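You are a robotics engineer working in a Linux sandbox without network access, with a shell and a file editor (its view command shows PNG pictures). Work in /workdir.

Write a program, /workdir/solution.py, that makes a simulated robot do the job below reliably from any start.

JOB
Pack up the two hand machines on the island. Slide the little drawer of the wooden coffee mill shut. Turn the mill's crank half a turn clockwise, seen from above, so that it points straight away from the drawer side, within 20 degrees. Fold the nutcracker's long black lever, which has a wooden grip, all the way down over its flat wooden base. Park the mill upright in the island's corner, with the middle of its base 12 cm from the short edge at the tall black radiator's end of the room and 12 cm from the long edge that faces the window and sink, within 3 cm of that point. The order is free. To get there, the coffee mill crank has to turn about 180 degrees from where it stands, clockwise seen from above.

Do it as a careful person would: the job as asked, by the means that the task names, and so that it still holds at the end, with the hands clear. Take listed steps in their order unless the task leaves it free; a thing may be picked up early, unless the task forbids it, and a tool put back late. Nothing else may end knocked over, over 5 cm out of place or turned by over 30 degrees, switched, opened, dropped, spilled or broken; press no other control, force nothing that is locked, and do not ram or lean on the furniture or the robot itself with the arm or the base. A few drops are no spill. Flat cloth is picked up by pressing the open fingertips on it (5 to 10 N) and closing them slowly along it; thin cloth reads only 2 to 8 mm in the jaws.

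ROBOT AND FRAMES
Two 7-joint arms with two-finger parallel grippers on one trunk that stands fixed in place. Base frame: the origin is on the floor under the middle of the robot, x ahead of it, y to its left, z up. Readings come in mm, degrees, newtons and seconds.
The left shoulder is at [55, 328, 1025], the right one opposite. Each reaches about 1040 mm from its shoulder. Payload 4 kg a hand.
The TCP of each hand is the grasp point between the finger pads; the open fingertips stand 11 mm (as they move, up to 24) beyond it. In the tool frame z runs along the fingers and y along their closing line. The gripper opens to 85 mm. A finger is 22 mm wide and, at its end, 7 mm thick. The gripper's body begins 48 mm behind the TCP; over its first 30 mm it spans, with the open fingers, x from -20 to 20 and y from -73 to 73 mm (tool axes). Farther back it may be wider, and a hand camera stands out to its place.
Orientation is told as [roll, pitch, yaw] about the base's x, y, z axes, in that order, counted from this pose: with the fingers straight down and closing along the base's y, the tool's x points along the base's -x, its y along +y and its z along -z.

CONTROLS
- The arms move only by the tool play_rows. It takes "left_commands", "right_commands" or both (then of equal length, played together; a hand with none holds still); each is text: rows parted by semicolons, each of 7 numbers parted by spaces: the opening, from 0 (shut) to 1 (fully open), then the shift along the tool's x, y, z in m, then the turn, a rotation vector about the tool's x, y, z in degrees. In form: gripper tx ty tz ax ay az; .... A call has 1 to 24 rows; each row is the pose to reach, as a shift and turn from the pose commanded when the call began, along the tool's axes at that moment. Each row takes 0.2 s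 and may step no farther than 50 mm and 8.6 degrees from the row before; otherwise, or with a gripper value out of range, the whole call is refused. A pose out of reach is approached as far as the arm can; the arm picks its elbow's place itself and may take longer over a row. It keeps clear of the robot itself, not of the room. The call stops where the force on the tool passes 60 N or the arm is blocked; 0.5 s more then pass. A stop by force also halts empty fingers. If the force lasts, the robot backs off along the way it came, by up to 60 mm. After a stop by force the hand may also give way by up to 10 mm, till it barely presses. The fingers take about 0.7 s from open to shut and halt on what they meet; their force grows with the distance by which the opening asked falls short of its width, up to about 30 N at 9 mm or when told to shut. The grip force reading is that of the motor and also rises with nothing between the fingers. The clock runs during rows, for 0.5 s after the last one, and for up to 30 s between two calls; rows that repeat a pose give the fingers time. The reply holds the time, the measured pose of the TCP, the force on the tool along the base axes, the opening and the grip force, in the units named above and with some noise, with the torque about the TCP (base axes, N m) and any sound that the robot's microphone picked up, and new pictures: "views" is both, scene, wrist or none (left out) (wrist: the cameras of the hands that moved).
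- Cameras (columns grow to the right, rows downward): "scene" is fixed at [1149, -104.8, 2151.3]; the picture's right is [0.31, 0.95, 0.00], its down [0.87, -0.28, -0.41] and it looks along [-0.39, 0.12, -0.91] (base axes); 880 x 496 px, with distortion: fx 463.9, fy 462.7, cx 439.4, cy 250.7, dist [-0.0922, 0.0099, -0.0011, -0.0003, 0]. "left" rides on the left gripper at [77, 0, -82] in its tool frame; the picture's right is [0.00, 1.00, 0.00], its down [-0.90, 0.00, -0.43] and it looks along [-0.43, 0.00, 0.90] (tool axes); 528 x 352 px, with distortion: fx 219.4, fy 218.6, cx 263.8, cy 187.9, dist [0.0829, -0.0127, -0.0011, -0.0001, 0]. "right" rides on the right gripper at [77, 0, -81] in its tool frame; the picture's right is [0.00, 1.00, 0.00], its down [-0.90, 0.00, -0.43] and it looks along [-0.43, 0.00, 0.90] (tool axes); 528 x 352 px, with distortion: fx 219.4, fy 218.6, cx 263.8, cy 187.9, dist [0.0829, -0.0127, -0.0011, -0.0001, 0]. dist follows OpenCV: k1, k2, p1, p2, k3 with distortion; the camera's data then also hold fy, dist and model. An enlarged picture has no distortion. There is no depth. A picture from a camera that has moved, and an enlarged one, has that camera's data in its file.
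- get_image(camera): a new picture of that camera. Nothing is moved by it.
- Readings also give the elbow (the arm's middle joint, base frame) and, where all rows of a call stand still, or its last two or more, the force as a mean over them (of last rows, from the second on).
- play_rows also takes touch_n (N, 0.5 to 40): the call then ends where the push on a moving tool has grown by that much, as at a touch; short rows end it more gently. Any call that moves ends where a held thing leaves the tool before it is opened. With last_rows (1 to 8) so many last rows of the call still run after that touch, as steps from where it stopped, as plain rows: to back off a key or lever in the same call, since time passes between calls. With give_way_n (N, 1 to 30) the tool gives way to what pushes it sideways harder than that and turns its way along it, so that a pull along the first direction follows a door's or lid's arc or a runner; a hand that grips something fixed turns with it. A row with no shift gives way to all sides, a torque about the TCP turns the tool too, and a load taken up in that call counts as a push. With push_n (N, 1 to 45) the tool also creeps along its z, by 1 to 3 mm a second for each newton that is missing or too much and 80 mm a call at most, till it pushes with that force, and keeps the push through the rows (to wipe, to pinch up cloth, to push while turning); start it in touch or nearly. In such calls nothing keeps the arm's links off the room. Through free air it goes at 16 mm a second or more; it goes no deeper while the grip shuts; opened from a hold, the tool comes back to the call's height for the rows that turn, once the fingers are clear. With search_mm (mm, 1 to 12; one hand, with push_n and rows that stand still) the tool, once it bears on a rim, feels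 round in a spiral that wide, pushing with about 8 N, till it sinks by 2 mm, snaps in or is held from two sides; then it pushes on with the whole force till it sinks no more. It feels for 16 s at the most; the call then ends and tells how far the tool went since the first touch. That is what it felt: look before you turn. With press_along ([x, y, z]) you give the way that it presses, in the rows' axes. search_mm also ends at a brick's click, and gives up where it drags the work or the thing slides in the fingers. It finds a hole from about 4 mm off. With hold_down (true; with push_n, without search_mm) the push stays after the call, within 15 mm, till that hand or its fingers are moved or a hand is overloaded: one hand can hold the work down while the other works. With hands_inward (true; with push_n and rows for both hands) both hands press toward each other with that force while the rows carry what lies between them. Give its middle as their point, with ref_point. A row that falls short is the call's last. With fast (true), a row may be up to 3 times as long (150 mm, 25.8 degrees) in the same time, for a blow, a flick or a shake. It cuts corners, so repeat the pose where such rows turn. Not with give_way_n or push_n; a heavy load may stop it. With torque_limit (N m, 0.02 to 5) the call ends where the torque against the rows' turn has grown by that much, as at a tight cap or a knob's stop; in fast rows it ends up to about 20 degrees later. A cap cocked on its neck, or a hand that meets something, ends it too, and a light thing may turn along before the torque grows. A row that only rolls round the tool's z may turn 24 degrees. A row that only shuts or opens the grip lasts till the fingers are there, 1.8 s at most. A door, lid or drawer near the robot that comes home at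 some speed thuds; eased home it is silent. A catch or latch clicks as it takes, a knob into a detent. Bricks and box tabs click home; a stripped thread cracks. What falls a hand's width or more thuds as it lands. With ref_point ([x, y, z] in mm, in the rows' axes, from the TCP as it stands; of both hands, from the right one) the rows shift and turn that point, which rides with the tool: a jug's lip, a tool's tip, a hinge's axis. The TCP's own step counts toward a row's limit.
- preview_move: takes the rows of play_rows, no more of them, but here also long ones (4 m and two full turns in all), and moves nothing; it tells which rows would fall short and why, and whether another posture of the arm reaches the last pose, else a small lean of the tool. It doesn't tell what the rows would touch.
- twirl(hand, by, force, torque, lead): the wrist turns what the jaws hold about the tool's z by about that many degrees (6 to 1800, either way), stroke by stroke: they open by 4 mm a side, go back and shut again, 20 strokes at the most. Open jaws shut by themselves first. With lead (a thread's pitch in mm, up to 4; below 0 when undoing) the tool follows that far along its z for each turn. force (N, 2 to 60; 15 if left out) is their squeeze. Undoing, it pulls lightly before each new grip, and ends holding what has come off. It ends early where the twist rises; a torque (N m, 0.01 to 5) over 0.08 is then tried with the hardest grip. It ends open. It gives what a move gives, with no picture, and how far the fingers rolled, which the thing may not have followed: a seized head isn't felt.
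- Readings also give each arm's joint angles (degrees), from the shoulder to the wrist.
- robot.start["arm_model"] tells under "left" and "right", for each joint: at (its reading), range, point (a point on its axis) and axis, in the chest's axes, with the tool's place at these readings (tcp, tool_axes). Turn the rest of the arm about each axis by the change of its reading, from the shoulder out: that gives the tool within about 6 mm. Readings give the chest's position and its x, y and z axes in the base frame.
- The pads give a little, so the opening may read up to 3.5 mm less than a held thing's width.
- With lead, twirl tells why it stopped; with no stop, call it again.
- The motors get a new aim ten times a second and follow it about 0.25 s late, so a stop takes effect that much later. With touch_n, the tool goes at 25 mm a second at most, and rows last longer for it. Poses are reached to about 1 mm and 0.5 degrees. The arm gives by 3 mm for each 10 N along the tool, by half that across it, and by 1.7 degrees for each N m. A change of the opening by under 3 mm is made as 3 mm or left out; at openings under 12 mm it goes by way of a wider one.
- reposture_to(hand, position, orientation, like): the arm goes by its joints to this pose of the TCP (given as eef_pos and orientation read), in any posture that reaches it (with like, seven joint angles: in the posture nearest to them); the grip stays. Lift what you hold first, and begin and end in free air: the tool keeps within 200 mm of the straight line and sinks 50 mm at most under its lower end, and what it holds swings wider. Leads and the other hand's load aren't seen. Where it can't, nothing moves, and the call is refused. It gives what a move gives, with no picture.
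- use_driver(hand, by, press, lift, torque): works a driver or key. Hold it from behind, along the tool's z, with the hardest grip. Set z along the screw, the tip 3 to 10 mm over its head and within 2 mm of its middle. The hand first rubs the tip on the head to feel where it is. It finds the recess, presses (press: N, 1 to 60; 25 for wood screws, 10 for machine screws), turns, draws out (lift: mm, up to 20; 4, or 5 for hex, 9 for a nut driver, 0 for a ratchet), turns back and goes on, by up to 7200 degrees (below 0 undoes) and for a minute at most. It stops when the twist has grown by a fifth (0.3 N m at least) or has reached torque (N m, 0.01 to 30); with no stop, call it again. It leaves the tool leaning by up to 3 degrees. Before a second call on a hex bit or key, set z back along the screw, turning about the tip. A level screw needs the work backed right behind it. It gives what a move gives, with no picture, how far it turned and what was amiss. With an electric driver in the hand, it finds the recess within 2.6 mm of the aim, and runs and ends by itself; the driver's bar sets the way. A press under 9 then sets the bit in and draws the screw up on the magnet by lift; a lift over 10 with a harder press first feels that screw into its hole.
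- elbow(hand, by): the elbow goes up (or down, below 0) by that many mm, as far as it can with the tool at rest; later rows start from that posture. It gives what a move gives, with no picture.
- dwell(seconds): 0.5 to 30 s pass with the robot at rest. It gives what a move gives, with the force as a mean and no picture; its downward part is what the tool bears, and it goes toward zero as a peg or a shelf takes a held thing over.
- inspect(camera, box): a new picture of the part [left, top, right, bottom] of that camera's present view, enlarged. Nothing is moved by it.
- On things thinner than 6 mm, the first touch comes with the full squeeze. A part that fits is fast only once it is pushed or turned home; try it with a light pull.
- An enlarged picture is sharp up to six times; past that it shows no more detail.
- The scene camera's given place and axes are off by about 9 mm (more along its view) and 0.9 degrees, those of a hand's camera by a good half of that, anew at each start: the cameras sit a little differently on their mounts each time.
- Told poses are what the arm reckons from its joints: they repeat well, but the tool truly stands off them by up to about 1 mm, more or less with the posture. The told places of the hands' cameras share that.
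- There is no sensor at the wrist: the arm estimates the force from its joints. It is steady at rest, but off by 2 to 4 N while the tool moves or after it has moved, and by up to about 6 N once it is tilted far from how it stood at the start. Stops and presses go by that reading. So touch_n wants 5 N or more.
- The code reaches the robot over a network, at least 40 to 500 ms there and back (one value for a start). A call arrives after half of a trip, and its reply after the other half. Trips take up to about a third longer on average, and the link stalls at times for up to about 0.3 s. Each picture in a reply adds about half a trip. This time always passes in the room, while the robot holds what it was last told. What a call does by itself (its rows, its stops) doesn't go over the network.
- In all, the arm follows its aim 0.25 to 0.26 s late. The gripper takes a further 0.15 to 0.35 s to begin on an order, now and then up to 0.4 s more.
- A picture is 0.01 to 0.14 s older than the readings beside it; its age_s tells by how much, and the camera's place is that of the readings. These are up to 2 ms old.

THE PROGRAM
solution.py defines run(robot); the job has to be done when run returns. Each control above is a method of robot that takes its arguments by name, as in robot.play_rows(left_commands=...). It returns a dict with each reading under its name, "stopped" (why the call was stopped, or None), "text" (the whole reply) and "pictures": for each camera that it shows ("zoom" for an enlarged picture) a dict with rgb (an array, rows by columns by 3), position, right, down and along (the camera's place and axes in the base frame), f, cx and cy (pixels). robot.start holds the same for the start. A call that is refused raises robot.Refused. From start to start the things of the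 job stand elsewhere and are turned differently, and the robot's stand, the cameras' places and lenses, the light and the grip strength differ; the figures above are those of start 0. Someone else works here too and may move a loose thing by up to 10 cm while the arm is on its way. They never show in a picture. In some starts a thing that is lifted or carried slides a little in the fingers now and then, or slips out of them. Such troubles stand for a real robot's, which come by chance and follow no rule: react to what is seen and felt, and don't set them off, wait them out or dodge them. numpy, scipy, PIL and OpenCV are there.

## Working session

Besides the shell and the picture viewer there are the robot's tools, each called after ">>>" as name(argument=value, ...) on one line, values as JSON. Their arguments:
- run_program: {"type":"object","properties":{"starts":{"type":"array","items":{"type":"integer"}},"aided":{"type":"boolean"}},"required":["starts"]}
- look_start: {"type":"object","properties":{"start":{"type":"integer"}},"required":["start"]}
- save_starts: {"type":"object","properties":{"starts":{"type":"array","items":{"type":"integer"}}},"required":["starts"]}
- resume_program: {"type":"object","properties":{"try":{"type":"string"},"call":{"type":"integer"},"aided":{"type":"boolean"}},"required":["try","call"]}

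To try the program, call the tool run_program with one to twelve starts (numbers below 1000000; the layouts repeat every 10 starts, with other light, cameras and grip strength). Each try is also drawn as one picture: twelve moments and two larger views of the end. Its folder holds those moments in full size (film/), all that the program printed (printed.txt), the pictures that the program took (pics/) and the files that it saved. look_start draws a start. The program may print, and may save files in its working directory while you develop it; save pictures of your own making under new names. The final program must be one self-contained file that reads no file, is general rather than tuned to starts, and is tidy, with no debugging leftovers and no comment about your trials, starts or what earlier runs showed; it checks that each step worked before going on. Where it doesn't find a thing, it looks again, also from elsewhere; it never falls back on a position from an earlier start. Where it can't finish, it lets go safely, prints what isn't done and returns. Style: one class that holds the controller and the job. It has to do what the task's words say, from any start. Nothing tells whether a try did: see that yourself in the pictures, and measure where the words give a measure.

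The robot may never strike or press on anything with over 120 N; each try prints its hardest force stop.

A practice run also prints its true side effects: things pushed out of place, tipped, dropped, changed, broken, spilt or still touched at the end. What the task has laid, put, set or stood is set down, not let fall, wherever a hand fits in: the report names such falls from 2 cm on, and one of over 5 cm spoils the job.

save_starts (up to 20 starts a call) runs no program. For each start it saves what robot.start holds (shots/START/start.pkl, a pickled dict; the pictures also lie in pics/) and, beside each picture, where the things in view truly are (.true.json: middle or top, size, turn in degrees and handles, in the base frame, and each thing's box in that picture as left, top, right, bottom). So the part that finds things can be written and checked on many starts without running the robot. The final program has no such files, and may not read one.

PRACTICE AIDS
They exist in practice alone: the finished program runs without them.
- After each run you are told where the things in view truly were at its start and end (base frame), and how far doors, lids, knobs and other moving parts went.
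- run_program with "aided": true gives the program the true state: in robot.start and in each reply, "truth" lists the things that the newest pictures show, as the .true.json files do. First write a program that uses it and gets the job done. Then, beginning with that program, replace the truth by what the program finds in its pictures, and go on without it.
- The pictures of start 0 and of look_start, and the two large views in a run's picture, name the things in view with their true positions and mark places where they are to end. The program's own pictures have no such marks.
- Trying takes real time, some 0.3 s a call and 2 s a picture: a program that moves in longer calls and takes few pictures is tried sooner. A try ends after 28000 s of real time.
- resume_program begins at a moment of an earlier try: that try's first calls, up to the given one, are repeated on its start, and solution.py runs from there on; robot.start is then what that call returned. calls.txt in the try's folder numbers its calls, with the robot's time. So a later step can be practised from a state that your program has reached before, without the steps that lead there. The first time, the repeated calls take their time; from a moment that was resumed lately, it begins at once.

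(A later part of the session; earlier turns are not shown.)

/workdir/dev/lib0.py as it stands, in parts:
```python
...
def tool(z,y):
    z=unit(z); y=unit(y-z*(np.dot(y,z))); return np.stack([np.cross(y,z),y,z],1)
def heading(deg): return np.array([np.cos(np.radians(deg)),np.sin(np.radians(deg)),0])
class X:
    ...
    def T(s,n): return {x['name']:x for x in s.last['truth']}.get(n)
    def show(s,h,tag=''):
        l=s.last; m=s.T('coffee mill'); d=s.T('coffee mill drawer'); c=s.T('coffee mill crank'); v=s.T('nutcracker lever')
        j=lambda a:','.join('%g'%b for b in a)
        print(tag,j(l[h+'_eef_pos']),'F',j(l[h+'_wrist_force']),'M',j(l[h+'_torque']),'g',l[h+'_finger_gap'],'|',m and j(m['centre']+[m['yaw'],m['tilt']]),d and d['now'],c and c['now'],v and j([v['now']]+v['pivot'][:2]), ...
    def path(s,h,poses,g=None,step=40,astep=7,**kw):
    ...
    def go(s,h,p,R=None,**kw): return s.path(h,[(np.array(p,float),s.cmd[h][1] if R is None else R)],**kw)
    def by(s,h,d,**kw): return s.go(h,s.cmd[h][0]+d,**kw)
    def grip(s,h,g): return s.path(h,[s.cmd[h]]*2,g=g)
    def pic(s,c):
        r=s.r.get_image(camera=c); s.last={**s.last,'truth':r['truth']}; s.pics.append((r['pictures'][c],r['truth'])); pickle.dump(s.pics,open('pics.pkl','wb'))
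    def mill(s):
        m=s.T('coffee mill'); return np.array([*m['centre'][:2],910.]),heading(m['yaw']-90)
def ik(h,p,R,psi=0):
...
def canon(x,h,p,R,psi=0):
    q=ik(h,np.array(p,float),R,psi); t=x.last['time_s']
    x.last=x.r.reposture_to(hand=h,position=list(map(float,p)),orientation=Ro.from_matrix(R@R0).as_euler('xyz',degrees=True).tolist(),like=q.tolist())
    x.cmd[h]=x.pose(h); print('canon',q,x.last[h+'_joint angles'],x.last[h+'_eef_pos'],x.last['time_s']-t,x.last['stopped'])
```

>>> run_program(starts=[0], aided=true)

```text
start 0: the program ran to its end; ended at 42 s after 31 calls; force stops 0; side effects: nutcracker lever was not taken as far as it goes; picture: runs/006_start0/film.png
truly, at the start (base frame, mm): coffee mill drawer middle [499.0, -16.0, 945.0], slid to 50.0 (shut 0.0, open 70.0); coffee mill crank middle [507.0, -28.0, 1098.0], turned to 90.0 degrees (shut 0.0, open 360.0); nutcracker lever middle [884.0, 49.0, 1112.0], turned to 74.9 degrees (shut 75.0, open 0.0); coffee mill middle [540.0, -78.0, 985.0], turned -146.0 degrees; island far end top [850.0, 20.0, 910.0], turned -180.0 degrees; front right hob knob middle [497.0, 535.0, 928.0], turned to 0.0 degrees (shut 0.0, open 150.0); rear right hob knob middle [497.0, 605.0, 928.0], turned to 0.0 degrees (shut 0.0, open 150.0); front right burner cap middle [640.0, 525.0, 941.0], turned 180.0 degrees; front left hob knob middle [497.0, 675.0, 928.0], turned to 0.0 degrees (shut 0.0, open 150.0)
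truly, at the end (base frame, mm): coffee mill drawer middle [490.0, -55.0, 945.0], slid to 50.1 (shut 0.0, open 70.0); coffee mill crank middle [519.0, -66.0, 1098.0], turned to 113.8 degrees (shut 0.0, open 360.0); nutcracker lever middle [884.0, 49.0, 1112.0], turned to 74.9 degrees (shut 75.0, open 0.0); coffee mill middle [514.0, -126.0, 985.0], turned -161.0 degrees; island far end top [850.0, 20.0, 910.0], turned -180.0 degrees; front right hob knob middle [497.0, 535.0, 928.0], turned to 0.0 degrees (shut 0.0, open 150.0); rear right hob knob middle [497.0, 605.0, 928.0], turned to 0.0 degrees (shut 0.0, open 150.0); front right burner cap middle [640.0, 525.0, 941.0], turned 180.0 degrees; front left hob knob middle [497.0, 675.0, 928.0], turned to 0.0 degrees (shut 0.0, open 150.0); bench nutcracker middle [795.0, 49.0, 947.0], turned -180.0 degrees
truly, parts that move: coffee mill drawer slides from 0 (shut) to 70 (open) mm: 50 at the start, 50 to 50.1 on the way, 50.1 at the end; coffee mill crank turns from 0 (shut) to 360 (open) degrees: 90 at the start, 89.5 to 114.5 on the way, 113.8 at the end; nutcracker lever turns from 75 (shut) to 0 (open) degrees: 74.9 at the start, 74.9 to 74.9 on the way, 74.9 at the end; front right hob knob turns from 0 (shut) to 150 (open) degrees: 0 at the start, 0 to 0 on the way, 0 at the end; rear right hob knob turns from 0 (shut) to 150 (open) degrees: 0 at the start, 0 to 0 on the way, 0 at the end; front left hob knob turns from 0 (shut) to 150 (open) degrees: 0 at the start, 0 to 0 on the way, 0 at the end
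 1.9   0.   70.7  -0.  107.4 -55.1] [-2.6, 1.8, -1.5, 70.9, 0.0, 107.2, -54.7] [373.9, -335.0, 1229.7] 10.8 None
over 541.2,-77.9,1140.4 F 0.2,0.3,-0.3 M -0.26,0.14,-0.06 g 38.1 | 540,-78,985,-146,0 50.0 90.0 74.9,924,49  
[24.3, 35.0, -8.7, 40.6, 5.2, 104.7, -86.1]
near 540.7,-78.9,1109.8 F 0,2.5,0.1 M -0.47,0.2,0.03 g 38.1 | 540,-78,985,-146,0 50.0 90.0 74.9,924,49  
down 540.9,-78.5,1078 F 0.9,0.2,-0.3 M -0.29,0.2,0.14 g 38.1 | 540,-78,985,-146,0 50.0 90.0 74.9,924,49  
grip 540.6,-78.6,1078.2 F 0.6,0.2,-0.6 M -0.2,0.11,0.15 g 11.2 | 540,-78,985,-146,0 50.0 89.8 74.9,924,49  
lift 540.6,-78.6,1078.2 F 0.9,0.6,-11 M -0.27,0.11,0.19 g 11.2 | 540,-78,985,-146,0 50.0 89.8 74.9,924,49  
lift 541,-78.6,1080.3 F -0.4,0.4,-19.4 M -0.41,-0.18,-0.08 g 11.2 | 541,-78,988,-146,0 50.0 89.8 74.9,924,49  
lift 540.8,-78.5,1089.1 F -0.1,-0.5,-16.6 M -0.27,0.13,-0.09 g 11.2 | 540,-78,996,-146,0 50.0 89.8 74.9,924,49  
dwell 541.2,-78.3,1091 F 1.3,0.5,-18.6 M -0.36,0.11,0.07 g 11.2 | 540,-78,998,-146,0 50.0 89.8 74.9,924,49  
carry 510.8,-108,1093.6 F 1.2,3,-17.8 M -0.58,0.26,-0.15 g 11.2 | 510,-108,1001,-146,0 50.0 89.8 74.9,924,49  
set 510.5,-107.9,1078.5 F 0.2,1.1,-15.9 M -0.39,0.08,0.12 g 11.2 | 510,-107,985,-146,0 50.0 89.8 74.9,924,49  
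dwell 510.4,-107.9,1078.5 F 0.2,1.3,-16.6 M -0.4,0.1,0.13 g 11.2 | 510,-107,985,-146,0 50.0 89.8 74.9,924,49  
drag 510.2,-114.4,1085.1 F 0.9,6.1,-9.7 M -0.29,0.31,-0.18 g 11.5 | 509,-110,988,-146,2 50.0 89.7 74.9,924,49  
SHORT ['right_joint angles: [19.1, 25.5, -8.6, 66.1, 3.1, 88.1, -82.7]']
drag 510.8,-123.7,1088.5 F 2.4,7.7,-4.1 M -0.2,0.16,0.15 g 11.5 | 510,-114,992,-147,5 50.0 89.6 74.9,924,49  
drag 510.5,-131.8,1091.2 F 1.7,10.7,0.7 M -0.22,0.35,-0.03 g 11.5 | 510,-118,995,-147,7 50.0 89.6 74.9,924,49  
turn 512.1,-130.8,1090.5 F 3,7.4,-0.6 M -0.35,-0.09,0.11 g 11.5 | 515,-119,994,-153,7 50.0 93.3 74.9,924,49  
turn 511.8,-131.1,1090.4 F 3.4,8.2,-0.1 M -0.44,-0.16,0.12 g 11.5 | 517,-120,994,-156,7 50.0 100.4 74.9,924,49  
turn 511.8,-131.2,1090.3 F 2.3,6.4,-2.1 M -0.46,0.01,0.05 g 11.5 | 519,-121,994,-159,7 50.0 107.4 74.9,924,49  
turn 512,-131.1,1090.1 F 4,6.9,-2.1 M -0.51,0.06,0.14 g 11.5 | 521,-122,994,-161,7 50.0 114.5 74.9,924,49  
 512,-131.1,1090.1 F 4,6.9,-2.1 M -0.51,0.06,0.14 g 11.5 | 521,-122,994,-161,7 50.0 114.5 74.9,924,49  
SHORT ['right_joint angles: [24.2, 25.8, 1.3, 52.4, -0.1, 101.7, -119.4]']
 510.8,-134.3,1158.9 F -0.3,0.2,-0.9 M -0.21,-0.11,-0.05 g 38.1 | 514,-126,985,-161,0 50.1 113.8 74.9,924,49
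```

```bash
cd /workdir; head -12 $(ls -d runs/* | tail -1)/printed.txt
```

```text
canon [ -0.9   1.9   0.   70.7  -0.  107.4 -55.1] [-2.6, 1.8, -1.5, 70.9, 0.0, 107.2, -54.7] [373.9, -335.0, 1229.7] 10.8 None
over 541.2,-77.9,1140.4 F 0.2,0.3,-0.3 M -0.26,0.14,-0.06 g 38.1 | 540,-78,985,-146,0 50.0 90.0 74.9,924,49  
[24.3, 35.0, -8.7, 40.6, 5.2, 104.7, -86.1]
near 540.7,-78.9,1109.8 F 0,2.5,0.1 M -0.47,0.2,0.03 g 38.1 | 540,-78,985,-146,0 50.0 90.0 74.9,924,49  
down 540.9,-78.5,1078 F 0.9,0.2,-0.3 M -0.29,0.2,0.14 g 38.1 | 540,-78,985,-146,0 50.0 90.0 74.9,924,49  
grip 540.6,-78.6,1078.2 F 0.6,0.2,-0.6 M -0.2,0.11,0.15 g 11.2 | 540,-78,985,-146,0 50.0 89.8 74.9,924,49  
lift 540.6,-78.6,1078.2 F 0.9,0.6,-11 M -0.27,0.11,0.19 g 11.2 | 540,-78,985,-146,0 50.0 89.8 74.9,924,49  
lift 541,-78.6,1080.3 F -0.4,0.4,-19.4 M -0.41,-0.18,-0.08 g 11.2 | 541,-78,988,-146,0 50.0 89.8 74.9,924,49  
lift 540.8,-78.5,1089.1 F -0.1,-0.5,-16.6 M -0.27,0.13,-0.09 g 11.2 | 540,-78,996,-146,0 50.0 89.8 74.9,924,49  
dwell 541.2,-78.3,1091 F 1.3,0.5,-18.6 M -0.36,0.11,0.07 g 11.2 | 540,-78,998,-146,0 50.0 89.8 74.9,924,49  
carry 510.8,-108,1093.6 F 1.2,3,-17.8 M -0.58,0.26,-0.15 g 11.2 | 510,-108,1001,-146,0 50.0 89.8 74.9,924,49  
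set 510.5,-107.9,1078.5 F 0.2,1.1,-15.9 M -0.39,0.08,0.12 g 11.2 | 510,-107,985,-146,0 50.0 89.8 74.9,924,49  
```

```bash
cd /workdir; python3 -c "
import pickle,cv2,numpy as np
P=pickle.load(open('runs/006_start0/pics.pkl','rb'))
ims=[p['rgb'] for p,t in P if p['rgb'].shape[0]==352]
cv2.imwrite('pics/z.png',np.vstack([np.hstack(ims[:2]),np.hstack(ims[2:4])])[...,::-1])"
```

```text
(no output)
```

View /workdir/pics/z.png

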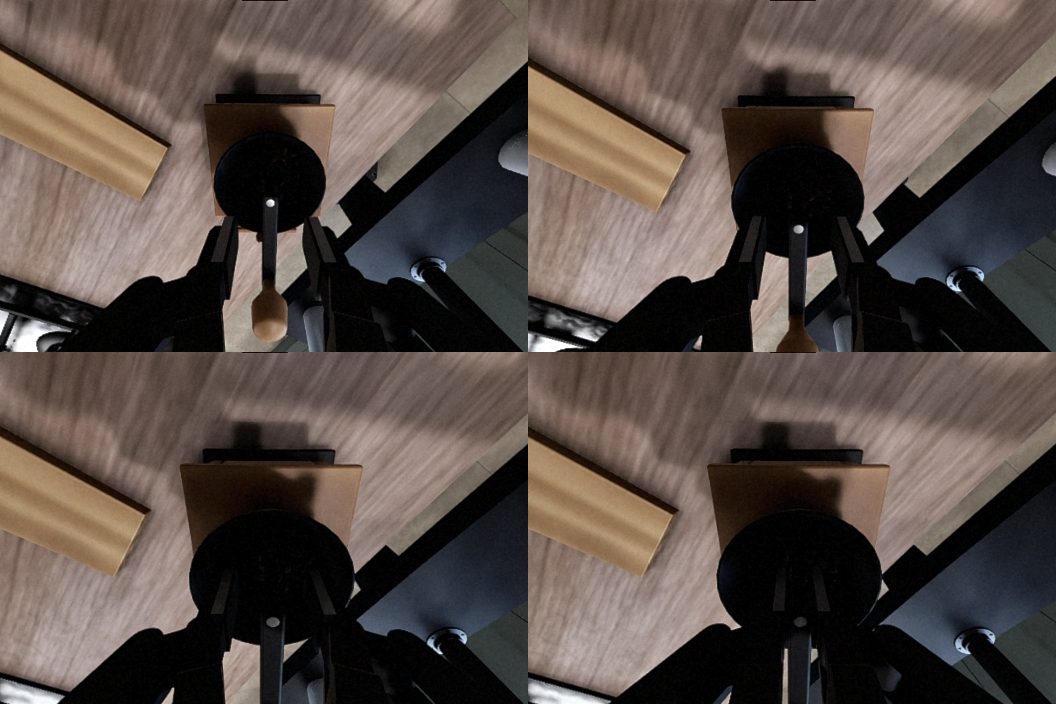

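```bash
cd /workdir; cat > dev/e2.py <<'E'
def run(robot):
    x=X(robot); h='right'; o,u=x.mill(); v=np.cross(Z,u)
    a0=np.degrees(np.arctan2(u[1],u[0]))
    def kp(a,z=200): 
        c=heading(a); return o+c*78+Z*z,tool(-Z,np.cross(c,Z)*sg)
    for sg in(1,-1):
        q=[ik(h,*kp(a0-k))[6] for k in(0,90,180)]
        if abs(q[0]-q[2])<260 and abs(q[0]+q[2]-2*q[1])<90: break
    print(q)
    canon(x,h,[374,-335,1230],kp(a0)[1])
    x.pic('scene')
    x.go(h,[420,-200,1200],g=0.6); 
    x.go(h,*kp(a0,250)); x.show(h,'over'); x.pic(h)
    x.go(h,*kp(a0,204),touch_n=8); x.show(h,'down'); x.pic(h)
    x.grip(h,0); x.show(h,'grip'); gap=x.last[h+'_finger_gap']
    x.grip(h,(gap+4)/85); x.show(h,'cage')
    for k in range(0,180,30): x.path(h,[kp(a0-j,204) for j in range(k+5,k+31,5)]); x.show(h,'turn')
    x.grip(h,.6); x.by(h,Z*50); x.show(h); x.pic(h); x.pic('scene')
    o,u=x.mill(); v=np.cross(Z,u)
    R=tool(-Z*np.cos(.3)-u*np.sin(.3),-v)
    if R[:,0]@u<0: R=tool(R[:,2],v)
    x.go(h,[430,-150,1200],g=0)
    canon(x,h,[400,-150,1200],R)
    x.go(h,o+u*170+Z*200); x.pic(h)
    x.go(h,o+u*170+Z*45); x.pic(h); x.show(h,'drawer')
    for k in range(160,90,-10):
        ok=x.go(h,o+u*k+Z*45,step=5,touch_n=10); x.show(h,'push%d'%k)
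    for k in (96,93,90):
        ok=x.go(h,o+u*k+Z*45,step=5,touch_n=10); x.show(h,'push%d'%k)
    x.pic(h); x.go(h,o+u*130+Z*60); x.pic(h);x.go(h,o+u*140+Z*250); x.pic('scene'); x.show(h)
    x.go(h,[374,-335,1230])
    h='left'; l=x.T('nutcracker lever'); pv=np.array(l['pivot']); ax=np.array(l['axis'],float); d=np.cross(Z,ax)
    def lp(a,off):
        a=np.radians(a); e=d*np.cos(a)+Z*np.sin(a); n=-d*np.sin(a)+Z*np.cos(a); return pv+e*235+n*off
    def lr(t): t=np.radians(t); return tool(-d*np.sin(t)-Z*np.cos(t),-ax)
    canon(x,h,[374,335,1230],lr(60))
    x.go(h,lp(75,-80),g=.6); x.pic(h); x.pic('scene'); x.show(h,'lever')
    x.go(h,lp(75,0),touch_n=8); x.pic(h); x.grip(h,0); x.show(h,'grip'); print(x.last[h+'_joint angles'])
    for a in range(70,-1,-10): x.go(h,lp(a,0),lr(20+a*40/75),step=10); x.show(h,'a%d'%a)
    x.go(h,lp(-1,0)); x.show(h);x.pic(h)
    x.grip(h,.6); x.by(h,Z*80); x.pic(h); x.pic('scene'); x.show(h)
E
cat dev/lib0.py dev/e2.py > solution.py
```

```text
(no output)
```

>>> run_program(starts=[0], aided=true)

```text
start 0: the program ran to its end; ended at 95 s after 62 calls; force stops 0; side effects: none; picture: runs/007_start0/film.png
truly, at the start (base frame, mm): coffee mill drawer middle [499.0, -16.0, 945.0], slid to 50.0 (shut 0.0, open 70.0); coffee mill crank middle [507.0, -28.0, 1098.0], turned to 90.0 degrees (shut 0.0, open 360.0); nutcracker lever middle [884.0, 49.0, 1112.0], turned to 74.9 degrees (shut 75.0, open 0.0); coffee mill middle [540.0, -78.0, 985.0], turned -146.0 degrees; island far end top [850.0, 20.0, 910.0], turned -180.0 degrees; front right hob knob middle [497.0, 535.0, 928.0], turned to 0.0 degrees (shut 0.0, open 150.0); rear right hob knob middle [497.0, 605.0, 928.0], turned to 0.0 degrees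 (shut 0.0, open 150.0); front right burner cap middle [640.0, 525.0, 941.0], turned 180.0 degrees; front left hob knob middle [497.0, 675.0, 928.0], turned to 0.0 degrees (shut 0.0, open 150.0)
truly, at the end (base frame, mm): coffee mill drawer middle [531.0, -64.0, 945.0], slid to 0.0 (shut 0.0, open 70.0); coffee mill crank middle [580.0, -133.0, 1098.0], turned to 267.4 degrees (shut 0.0, open 360.0); nutcracker lever middle [754.0, 48.0, 967.0], turned to -0.0 degrees (shut 75.0, open 0.0); coffee mill middle [544.0, -84.0, 985.0], turned -146.0 degrees; island far end top [850.0, 20.0, 910.0], turned -180.0 degrees; bench nutcracker middle [775.0, 48.0, 947.0], turned 180.0 degrees
truly, parts that move: coffee mill drawer slides from 0 (shut) to 70 (open) mm: 50 at the start, -0 to 50 on the way, 0 at the end; coffee mill crank turns from 0 (shut) to 360 (open) degrees: 90 at the start, 89 to 267.4 on the way, 267.4 at the end; nutcracker lever turns from 75 (shut) to 0 (open) degrees: 74.9 at the start, -0 to 74.9 on the way, -0 at the end; front right hob knob turns from 0 (shut) to 150 (open) degrees: 0 at the start, 0 to 0 on the way, 0 at the end; rear right hob knob turns from 0 (shut) to 150 (open) degrees: 0 at the start, 0 to 0 on the way, 0 at the end; front left hob knob turns from 0 (shut) to 150 (open) degrees: 0 at the start, 0 to 0 on the way, 0 at the end; far island cupboard door turns from 0 (shut) to 100 (open) degrees: 0 at the start, 0 to 0 on the way, 0 at the end
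0 37.5 267.4 74.9,924,49  
push130 463.4,32.1,954.3 F -3.2,4.2,-0.2 M -0.39,0.06,0.11 g 0.0 | 540,-78,985,-146,0 27.9 267.4 74.9,924,49  
push120 468.9,24.1,954.5 F -2.6,3.8,-1 M -0.59,0.25,-0.07 g 0.0 | 540,-78,985,-146,0 18.0 267.4 74.9,924,49  
push110 474.6,15.6,954.4 F -2,4.2,0.2 M -0.52,0.23,-0.09 g 0.0 | 540,-78,985,-146,0 8.0 267.4 74.9,924,49  
push100 479.3,8.6,954.1 F -3.8,5.4,-0.9 M -0.51,0.38,-0.04 g 0.0 | 540,-78,985,-146,0 -0.0 267.4 74.9,924,49  ['heardthud']
push96 479.3,8.5,954.2 F -6.7,9.2,-1 M -0.45,0.39,-0.07 g 0.0 | 540,-78,985,-146,0 -0.0 267.4 74.9,924,49  
push93 480.9,5.8,953.9 F -5.6,10.5,-1.1 M -0.47,0.36,0.01 g 0.0 | 542,-81,985,-146,0 -0.0 267.4 74.9,924,49  
push90 483.4,1.9,953.5 F -4.2,10,-0.4 M -0.5,0.29,0 g 0.0 | 544,-84,985,-146,0 -0.0 267.4 74.9,924,49  
 459.6,38.4,1160 F 1.7,2.1,-1.1 M -0.53,0.2,0 g 0.0 | 544,-84,985,-146,0 0.0 267.4 74.9,924,49  
canon [ -6.2 -39.3   0.  123.   -9.   36.7  10.4] [-5.7, -39.1, 0.3, 122.8, -8.3, 37.1, 9.8] [374.1, 335.1, 1229.9] 8.900000000000006 None
lever 785.6,48.7,1176.4 F 0.8,1.4,-0.8 M -0.1,0.14,-0.1 g 51.2 | 544,-84,985,-146,0 0.0 267.4 74.9,924,49  
grip 862.6,48.8,1196.9 F -0.3,1.4,-1.9 M -0.04,-0.26,-0.14 g 23.7 | 544,-84,985,-146,0 0.0 267.4 74.9,924,49  
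[-139.2, -48.4, -131.4, 41.4, -20.6, 41.0, -16.2]
a70 844.3,48.8,1191 F 3.5,3.7,-1.1 M -0.14,-0.32,-0.32 g 23.7 | 544,-84,985,-146,0 0.0 267.4 69.9,924,49  
a60 807,48.8,1173.1 F 3.7,5.2,-0.3 M -0.24,-0.11,-0.27 g 23.7 | 544,-84,985,-146,0 0.0 267.4 59,924,49  
a50 774.2,48.8,1148.3 F 5.6,2.4,-1.1 M 0,-0.22,0.15 g 23.7 | 544,-84,985,-146,0 0.0 267.4 47.6,924,49  
a40 744,47.9,1117.3 F 2.4,0.4,-0.2 M 0.03,-0.15,0.25 g 23.2 | 544,-84,985,-146,0 0.0 267.4 35.8,921,49  
a30 721.4,47.4,1085.3 F 4.4,-0.6,-0.7 M 0.17,-0.12,0.18 g 23.2 | 544,-84,985,-146,0 0.0 267.4 25.4,916,48  
a20 704.5,47.4,1049.8 F 4.5,-1.1,0 M 0.14,-0.03,0.04 g 22.7 | 544,-84,985,-146,0 0.0 267.4 14.8,911,48  
a10 694.1,47.7,1011 F 5.6,1.4,-0.6 M -0.13,-0.2,-0.09 g 22.4 | 544,-84,985,-146,0 0.0 267.4 3.9,905,48  
SHORT ['left_joint angles: [-137.0, -45.5, -140.7, 58.2, -23.2, 62.3, -10.9]']
a0 694,47.5,996.9 F 3.8,1.2,27 M 0.18,0.08,-0.02 g 22.1 | 544,-84,985,-146,0 0.0 267.4 -0,904,48  
 688.5,48,968.1 F 0.7,2.5,32.8 M -0.02,-0.45,0.46 g 23.7 | 544,-84,985,-146,0 0.0 267.4 -0,904,48  
SHORT ['left_joint angles: [-138.0, -44.9, -140.9, 54.4, -22.4, 68.2, -11.7]']
 686.2,50,1016.5 F 1.7,-0.3,-3.7 M 0.05,0.11,0 g 50.9 | 544,-84,985,-146,0 0.0 267.4 -0,904,48
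```

```bash
cd /workdir; head -28 $(ls -d runs/* | tail -1)/printed.txt
```

```text
[np.float64(88.03317141592723), np.float64(5.509090503751492), np.float64(-75.68574365679862)]
canon [ -0.9   1.9   0.   70.7   0.  107.4 124.9] [10.1, 1.5, 11.8, 71.1, -0.4, 107.3, 125.3] [374.3, -334.7, 1230.0] 5.4 None
over 494.7,-14.4,1159.2 F 0.9,0.6,-0.2 M -0.23,0.25,0.04 g 51.2 | 540,-78,985,-146,0 50.0 90.0 74.9,924,49  
down 494.6,-13.1,1114.2 F 0.8,0.1,0.8 M -0.16,0.2,0.06 g 51.2 | 540,-78,985,-146,0 50.0 90.0 74.9,924,49  
grip 495.2,-13.1,1114 F 1,0.8,-0.1 M -0.24,0.06,0.08 g 27.2 | 540,-78,985,-146,0 50.0 89.0 74.9,924,49  
cage 495.2,-13,1114.1 F 1,0.7,0.2 M -0.38,0.21,0.09 g 31.2 | 540,-78,985,-146,0 50.0 89.0 74.9,924,49  
turn 533.3,0.1,1113.5 F -1.1,-0.7,0.1 M -0.29,0.1,0.1 g 31.2 | 540,-78,985,-146,0 50.0 117.2 74.9,924,49  
turn 573.3,-8.3,1112.9 F -0.6,2,-0.8 M -0.52,0.03,-0.06 g 31.2 | 540,-78,985,-146,0 50.0 148.0 74.9,924,49  
turn 600.3,-32,1113 F -1.1,2.4,0.3 M -0.41,0.26,0.07 g 31.2 | 540,-78,985,-146,0 50.0 174.7 74.9,924,49  
turn 615.4,-69.1,1113 F 0.2,2.6,0.4 M -0.71,0.2,0.01 g 31.2 | 540,-78,985,-146,0 50.0 205.5 74.9,924,49  
turn 609.8,-109.3,1112.6 F 1.3,3.6,-0.4 M -0.48,0.47,-0.06 g 31.2 | 540,-78,985,-146,0 50.0 236.4 74.9,924,49  
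turn 584.4,-141.6,1112.1 F 1.3,2,-0.5 M -0.56,0.04,-0.03 g 31.2 | 540,-78,985,-146,0 50.0 267.3 74.9,924,49  
 584.1,-141.5,1162.4 F 0.4,0.2,-1 M -0.29,0.12,0.04 g 51.2 | 540,-78,985,-146,0 50.0 267.4 74.9,924,49  
canon [ 41.5  10.5   0.   69.   17.4 102.2  85.9] [39.0, 10.7, -3.2, 68.8, 18.2, 102.4, 85.3] [400.8, -149.5, 1200.1] 8.900000000000002 None
drawer 443,63.1,954.6 F -0.1,0.5,-0.6 M -0.46,-0.2,0.14 g 0.0 | 540,-78,985,-146,0 50.0 267.4 74.9,924,49  
push160 448.9,54.8,954.9 F 1.2,1.9,-1.2 M -0.62,0.34,0.04 g 0.0 | 540,-78,985,-146,0 50.0 267.4 74.9,924,49  
push150 452.6,48.2,954.5 F -2.8,4.4,-0.2 M -0.47,0.14,0.06 g 0.0 | 540,-78,985,-146,0 47.4 267.4 74.9,924,49  
push140 458,40.2,954.7 F -1.8,5.2,-1.2 M -0.56,0.25,0.1 g 0.0 | 540,-78,985,-146,0 37.5 267.4 74.9,924,49  
push130 463.4,32.1,954.3 F -3.2,4.2,-0.2 M -0.39,0.06,0.11 g 0.0 | 540,-78,985,-146,0 27.9 267.4 74.9,924,49  
push120 468.9,24.1,954.5 F -2.6,3.8,-1 M -0.59,0.25,-0.07 g 0.0 | 540,-78,985,-146,0 18.0 267.4 74.9,924,49  
push110 474.6,15.6,954.4 F -2,4.2,0.2 M -0.52,0.23,-0.09 g 0.0 | 540,-78,985,-146,0 8.0 267.4 74.9,924,49  
push100 479.3,8.6,954.1 F -3.8,5.4,-0.9 M -0.51,0.38,-0.04 g 0.0 | 540,-78,985,-146,0 -0.0 267.4 74.9,924,49  ['heardthud']
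push96 479.3,8.5,954.2 F -6.7,9.2,-1 M -0.45,0.39,-0.07 g 0.0 | 540,-78,985,-146,0 -0.0 267.4 74.9,924,49  
push93 480.9,5.8,953.9 F -5.6,10.5,-1.1 M -0.47,0.36,0.01 g 0.0 | 542,-81,985,-146,0 -0.0 267.4 74.9,924,49  
push90 483.4,1.9,953.5 F -4.2,10,-0.4 M -0.5,0.29,0 g 0.0 | 544,-84,985,-146,0 -0.0 267.4 74.9,924,49  
 459.6,38.4,1160 F 1.7,2.1,-1.1 M -0.53,0.2,0 g 0.0 | 544,-84,985,-146,0 0.0 267.4 74.9,924,49  
canon [ -6.2 -39.3   0.  123.   -9.   36.7  10.4] [-5.7, -39.1, 0.3, 122.8, -8.3, 37.1, 9.8] [374.1, 335.1, 1229.9] 8.900000000000006 None
lever 785.6,48.7,1176.4 F 0.8,1.4,-0.8 M -0.1,0.14,-0.1 g 51.2 | 544,-84,985,-146,0 0.0 267.4 74.9,924,49  
```

```bash
cd /workdir
python3 -c "
import pickle,cv2,numpy as np
P=pickle.load(open('runs/007_start0/pics.pkl','rb'))
ims=[(255*(p['rgb']/255.)**.75).astype(np.uint8) for p,t in P if p['rgb'].shape[0]==352]
print(len(ims))
ims=ims[:1]+ims[2:]+[ims[0]*0]*3
cv2.imwrite('pics/z.png',np.vstack([np.hstack(ims[i:i+3]) for i in (0,3,6)])[...,::-1])"
```

```text
11
```

View /workdir/pics/z.png

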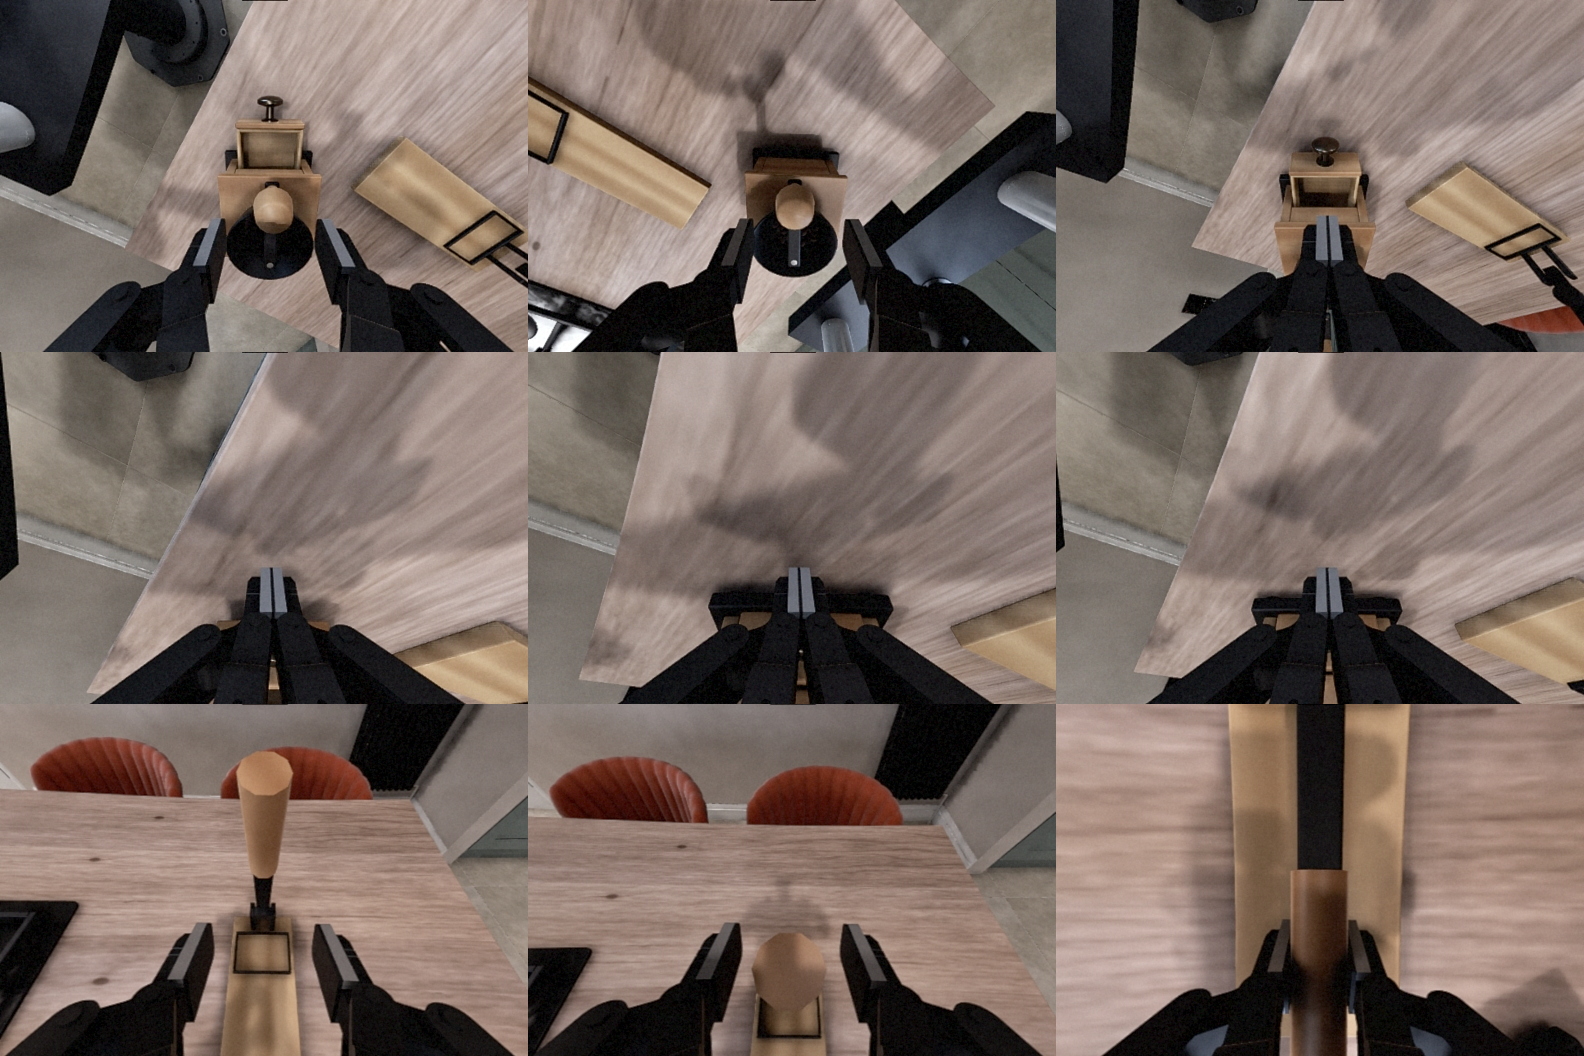

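```bash
cd /workdir; cat > dev/rect.py <<'E'
import json,pickle,numpy as np,cv2
out=[]
for i in (0,18,10,17):
    t={x['name']:x for x in json.load(open(f'shots/{i}/pics/000_scene.true.json'))['things']}
    p=pickle.load(open(f'shots/{i}/start.pkl','rb'))['pictures']['scene']
    s=t['island far end'];a=np.radians(s['yaw']-90);u=np.array([np.cos(a),np.sin(a),0]);v=np.array([-u[1],u[0],0])
    o=np.array(s['top'])-u*360+v*460
    U,V=np.meshgrid(np.arange(-600,2100,3.),np.arange(300,-1400,-3.))
    W=o+U[...,None]*u+V[...,None]*v-p['position'];q=W@np.stack([p['right'],p['down'],p['along']]).T
    K=np.array([[p['f'],0,p['cx']],[0,p['fy'],p['cy']],[0,0,1]])
    m=cv2.projectPoints(q.reshape(-1,3),np.zeros(3),np.zeros(3),K,p['dist'])[0].reshape(U.shape+(2,)).astype(np.float32)
    im=cv2.remap(p['rgb'],m,None,cv2.INTER_LINEAR)
    f=lambda a,b:(int((a+600)/3),int((300-b)/3))
    cv2.rectangle(im,f(0,0),f(1900,-1000),(0,255,0),1);cv2.rectangle(im,f(690,-70),f(1280,-590),(0,255,0),1)
    out.append(im)
cv2.imwrite('pics/z.png',np.vstack([np.hstack(out[:2]),np.hstack(out[2:])])[...,::-1])
E
python3 dev/rect.py
```

```text
(no output)
```

View /workdir/pics/z.png

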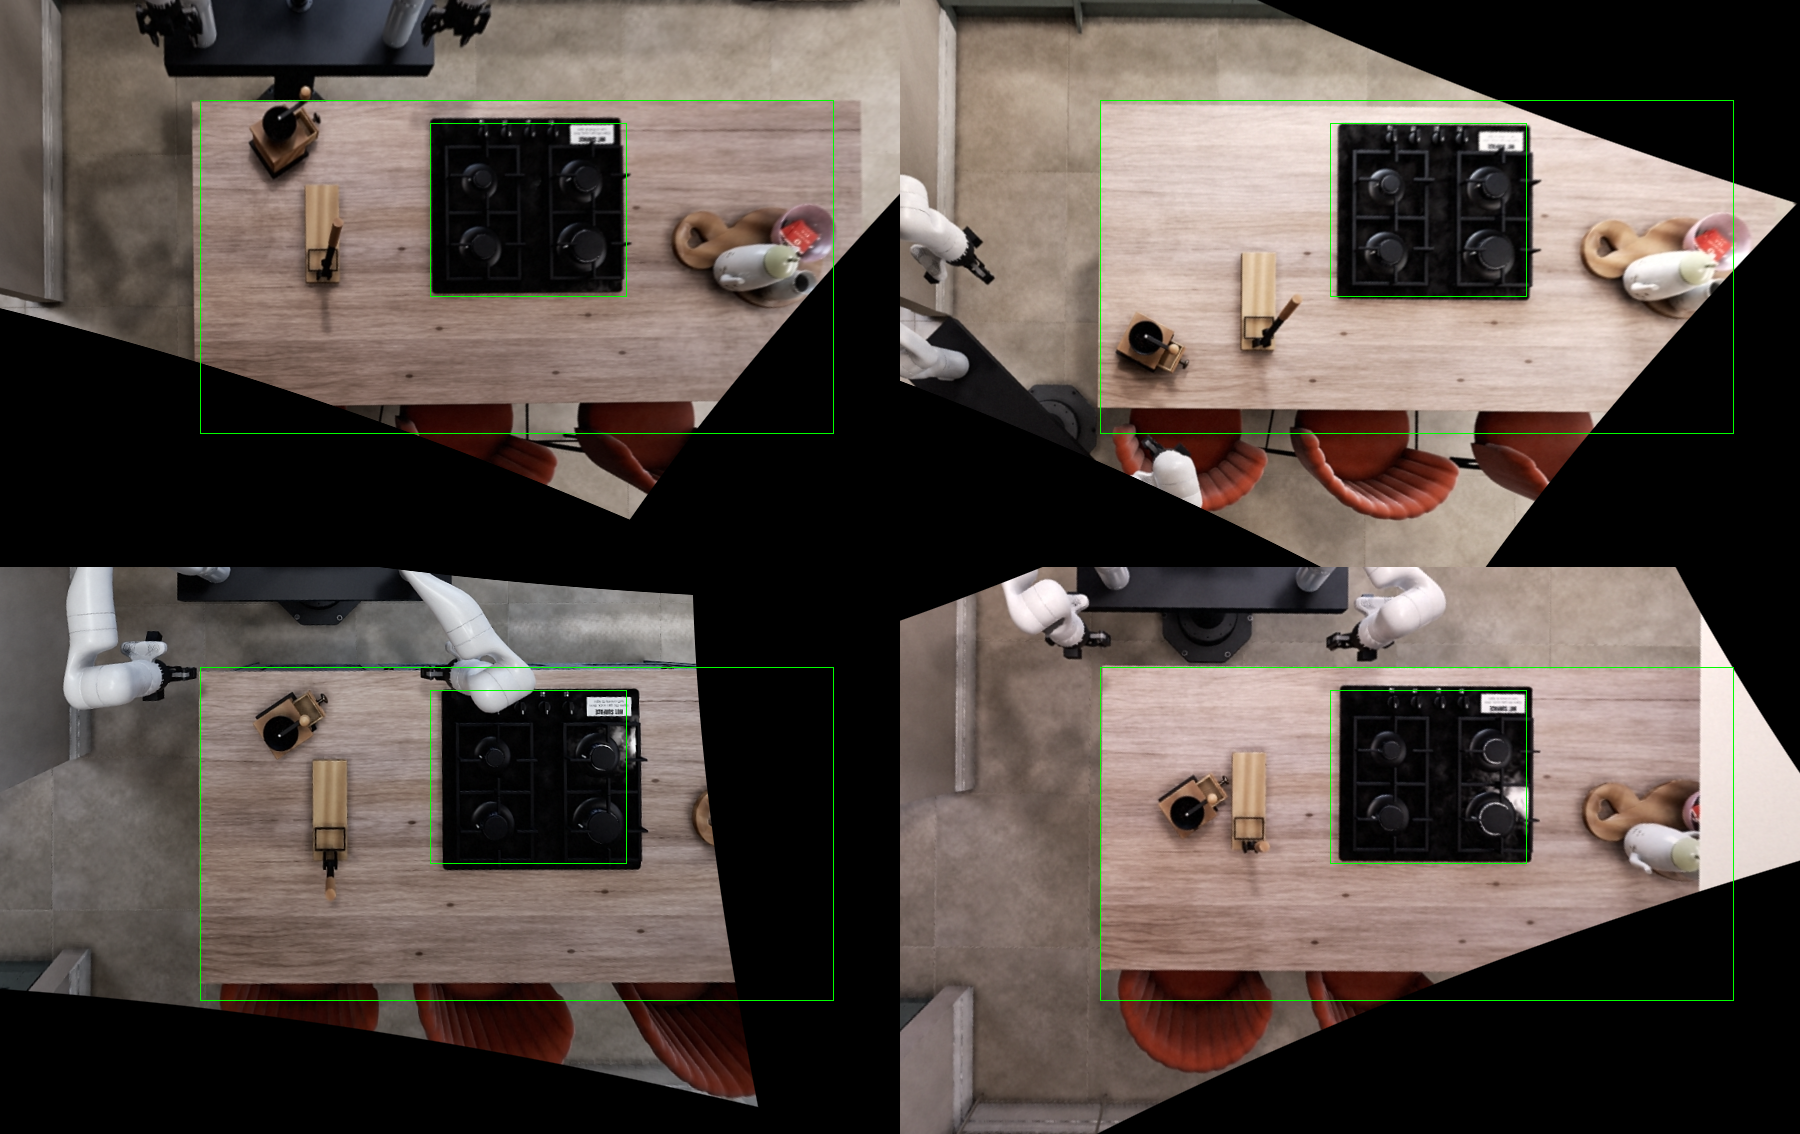

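>>> save_starts(starts=[20,21,22,23,24,25,26,27,28,29,30,31,32,33,34,35,36,37,38,39])

```text
shots/20: start.pkl, pics/000_scene.true.json, pics/000_right.true.json, pics/000_left.true.json
shots/21: start.pkl, pics/000_scene.true.json, pics/000_right.true.json, pics/000_left.true.json
shots/22: start.pkl, pics/000_scene.true.json, pics/000_right.true.json, pics/000_left.true.json
shots/23: start.pkl, pics/000_scene.true.json, pics/000_right.true.json, pics/000_left.true.json
shots/24: start.pkl, pics/000_scene.true.json, pics/000_right.true.json, pics/000_left.true.json
shots/25: start.pkl, pics/000_scene.true.json, pics/000_right.true.json, pics/000_left.true.json
shots/26: start.pkl, pics/000_scene.true.json, pics/000_right.true.json, pics/000_left.true.json
shots/27: start.pkl, pics/000_scene.true.json, pics/000_right.true.json, pics/000_left.true.json
shots/28: start.pkl, pics/000_scene.true.json, pics/000_right.true.json, pics/000_left.true.json
shots/29: start.pkl, pics/000_scene.true.json, pics/000_right.true.json, pics/000_left.true.json
shots/30: start.pkl, pics/000_scene.true.json, pics/000_right.true.json, pics/000_left.true.json
shots/31: start.pkl, pics/000_scene.true.json, pics/000_right.true.json, pics/000_left.true.json
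shots/32: start.pkl, pics/000_scene.true.json, pics/000_right.true.json, pics/000_left.true.json
shots/33: start.pkl, pics/000_scene.true.json, pics/000_right.true.json, pics/000_left.true.json
shots/34: start.pkl, pics/000_scene.true.json, pics/000_right.true.json, pics/000_left.true.json
shots/35: start.pkl, pics/000_scene.true.json, pics/000_right.true.json, pics/000_left.true.json
shots/36: start.pkl, pics/000_scene.true.json, pics/000_right.true.json, pics/000_left.true.json
shots/37: start.pkl, pics/000_scene.true.json, pics/000_right.true.json, pics/000_left.true.json
shots/38: start.pkl, pics/000_scene.true.json, pics/000_right.true.json, pics/000_left.true.json
shots/39: start.pkl, pics/000_scene.true.json, pics/000_right.true.json, pics/000_left.true.json
```

>>> save_starts(starts=[40,41,42,43,44,45,46,47,48,49,50,51,52,53,54,55,56,57,58,59])

```text
shots/40: start.pkl, pics/000_scene.true.json, pics/000_right.true.json, pics/000_left.true.json
shots/41: start.pkl, pics/000_scene.true.json, pics/000_right.true.json, pics/000_left.true.json
shots/42: start.pkl, pics/000_scene.true.json, pics/000_right.true.json, pics/000_left.true.json
shots/43: start.pkl, pics/000_scene.true.json, pics/000_right.true.json, pics/000_left.true.json
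shots/44: start.pkl, pics/000_scene.true.json, pics/000_right.true.json, pics/000_left.true.json
shots/45: start.pkl, pics/000_scene.true.json, pics/000_right.true.json, pics/000_left.true.json
shots/46: start.pkl, pics/000_scene.true.json, pics/000_right.true.json, pics/000_left.true.json
shots/47: start.pkl, pics/000_scene.true.json, pics/000_right.true.json, pics/000_left.true.json
shots/48: start.pkl, pics/000_scene.true.json, pics/000_right.true.json, pics/000_left.true.json
shots/49: start.pkl, pics/000_scene.true.json, pics/000_right.true.json, pics/000_left.true.json
shots/50: start.pkl, pics/000_scene.true.json, pics/000_right.true.json, pics/000_left.true.json
shots/51: start.pkl, pics/000_scene.true.json, pics/000_right.true.json, pics/000_left.true.json
shots/52: start.pkl, pics/000_scene.true.json, pics/000_right.true.json, pics/000_left.true.json
shots/53: start.pkl, pics/000_scene.true.json, pics/000_right.true.json, pics/000_left.true.json
shots/54: start.pkl, pics/000_scene.true.json, pics/000_right.true.json, pics/000_left.true.json
shots/55: start.pkl, pics/000_scene.true.json, pics/000_right.true.json, pics/000_left.true.json
shots/56: start.pkl, pics/000_scene.true.json, pics/000_right.true.json, pics/000_left.true.json
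shots/57: start.pkl, pics/000_scene.true.json, pics/000_right.true.json, pics/000_left.true.json
shots/58: start.pkl, pics/000_scene.true.json, pics/000_right.true.json, pics/000_left.true.json
shots/59: start.pkl, pics/000_scene.true.json, pics/000_right.true.json, pics/000_left.true.json
```

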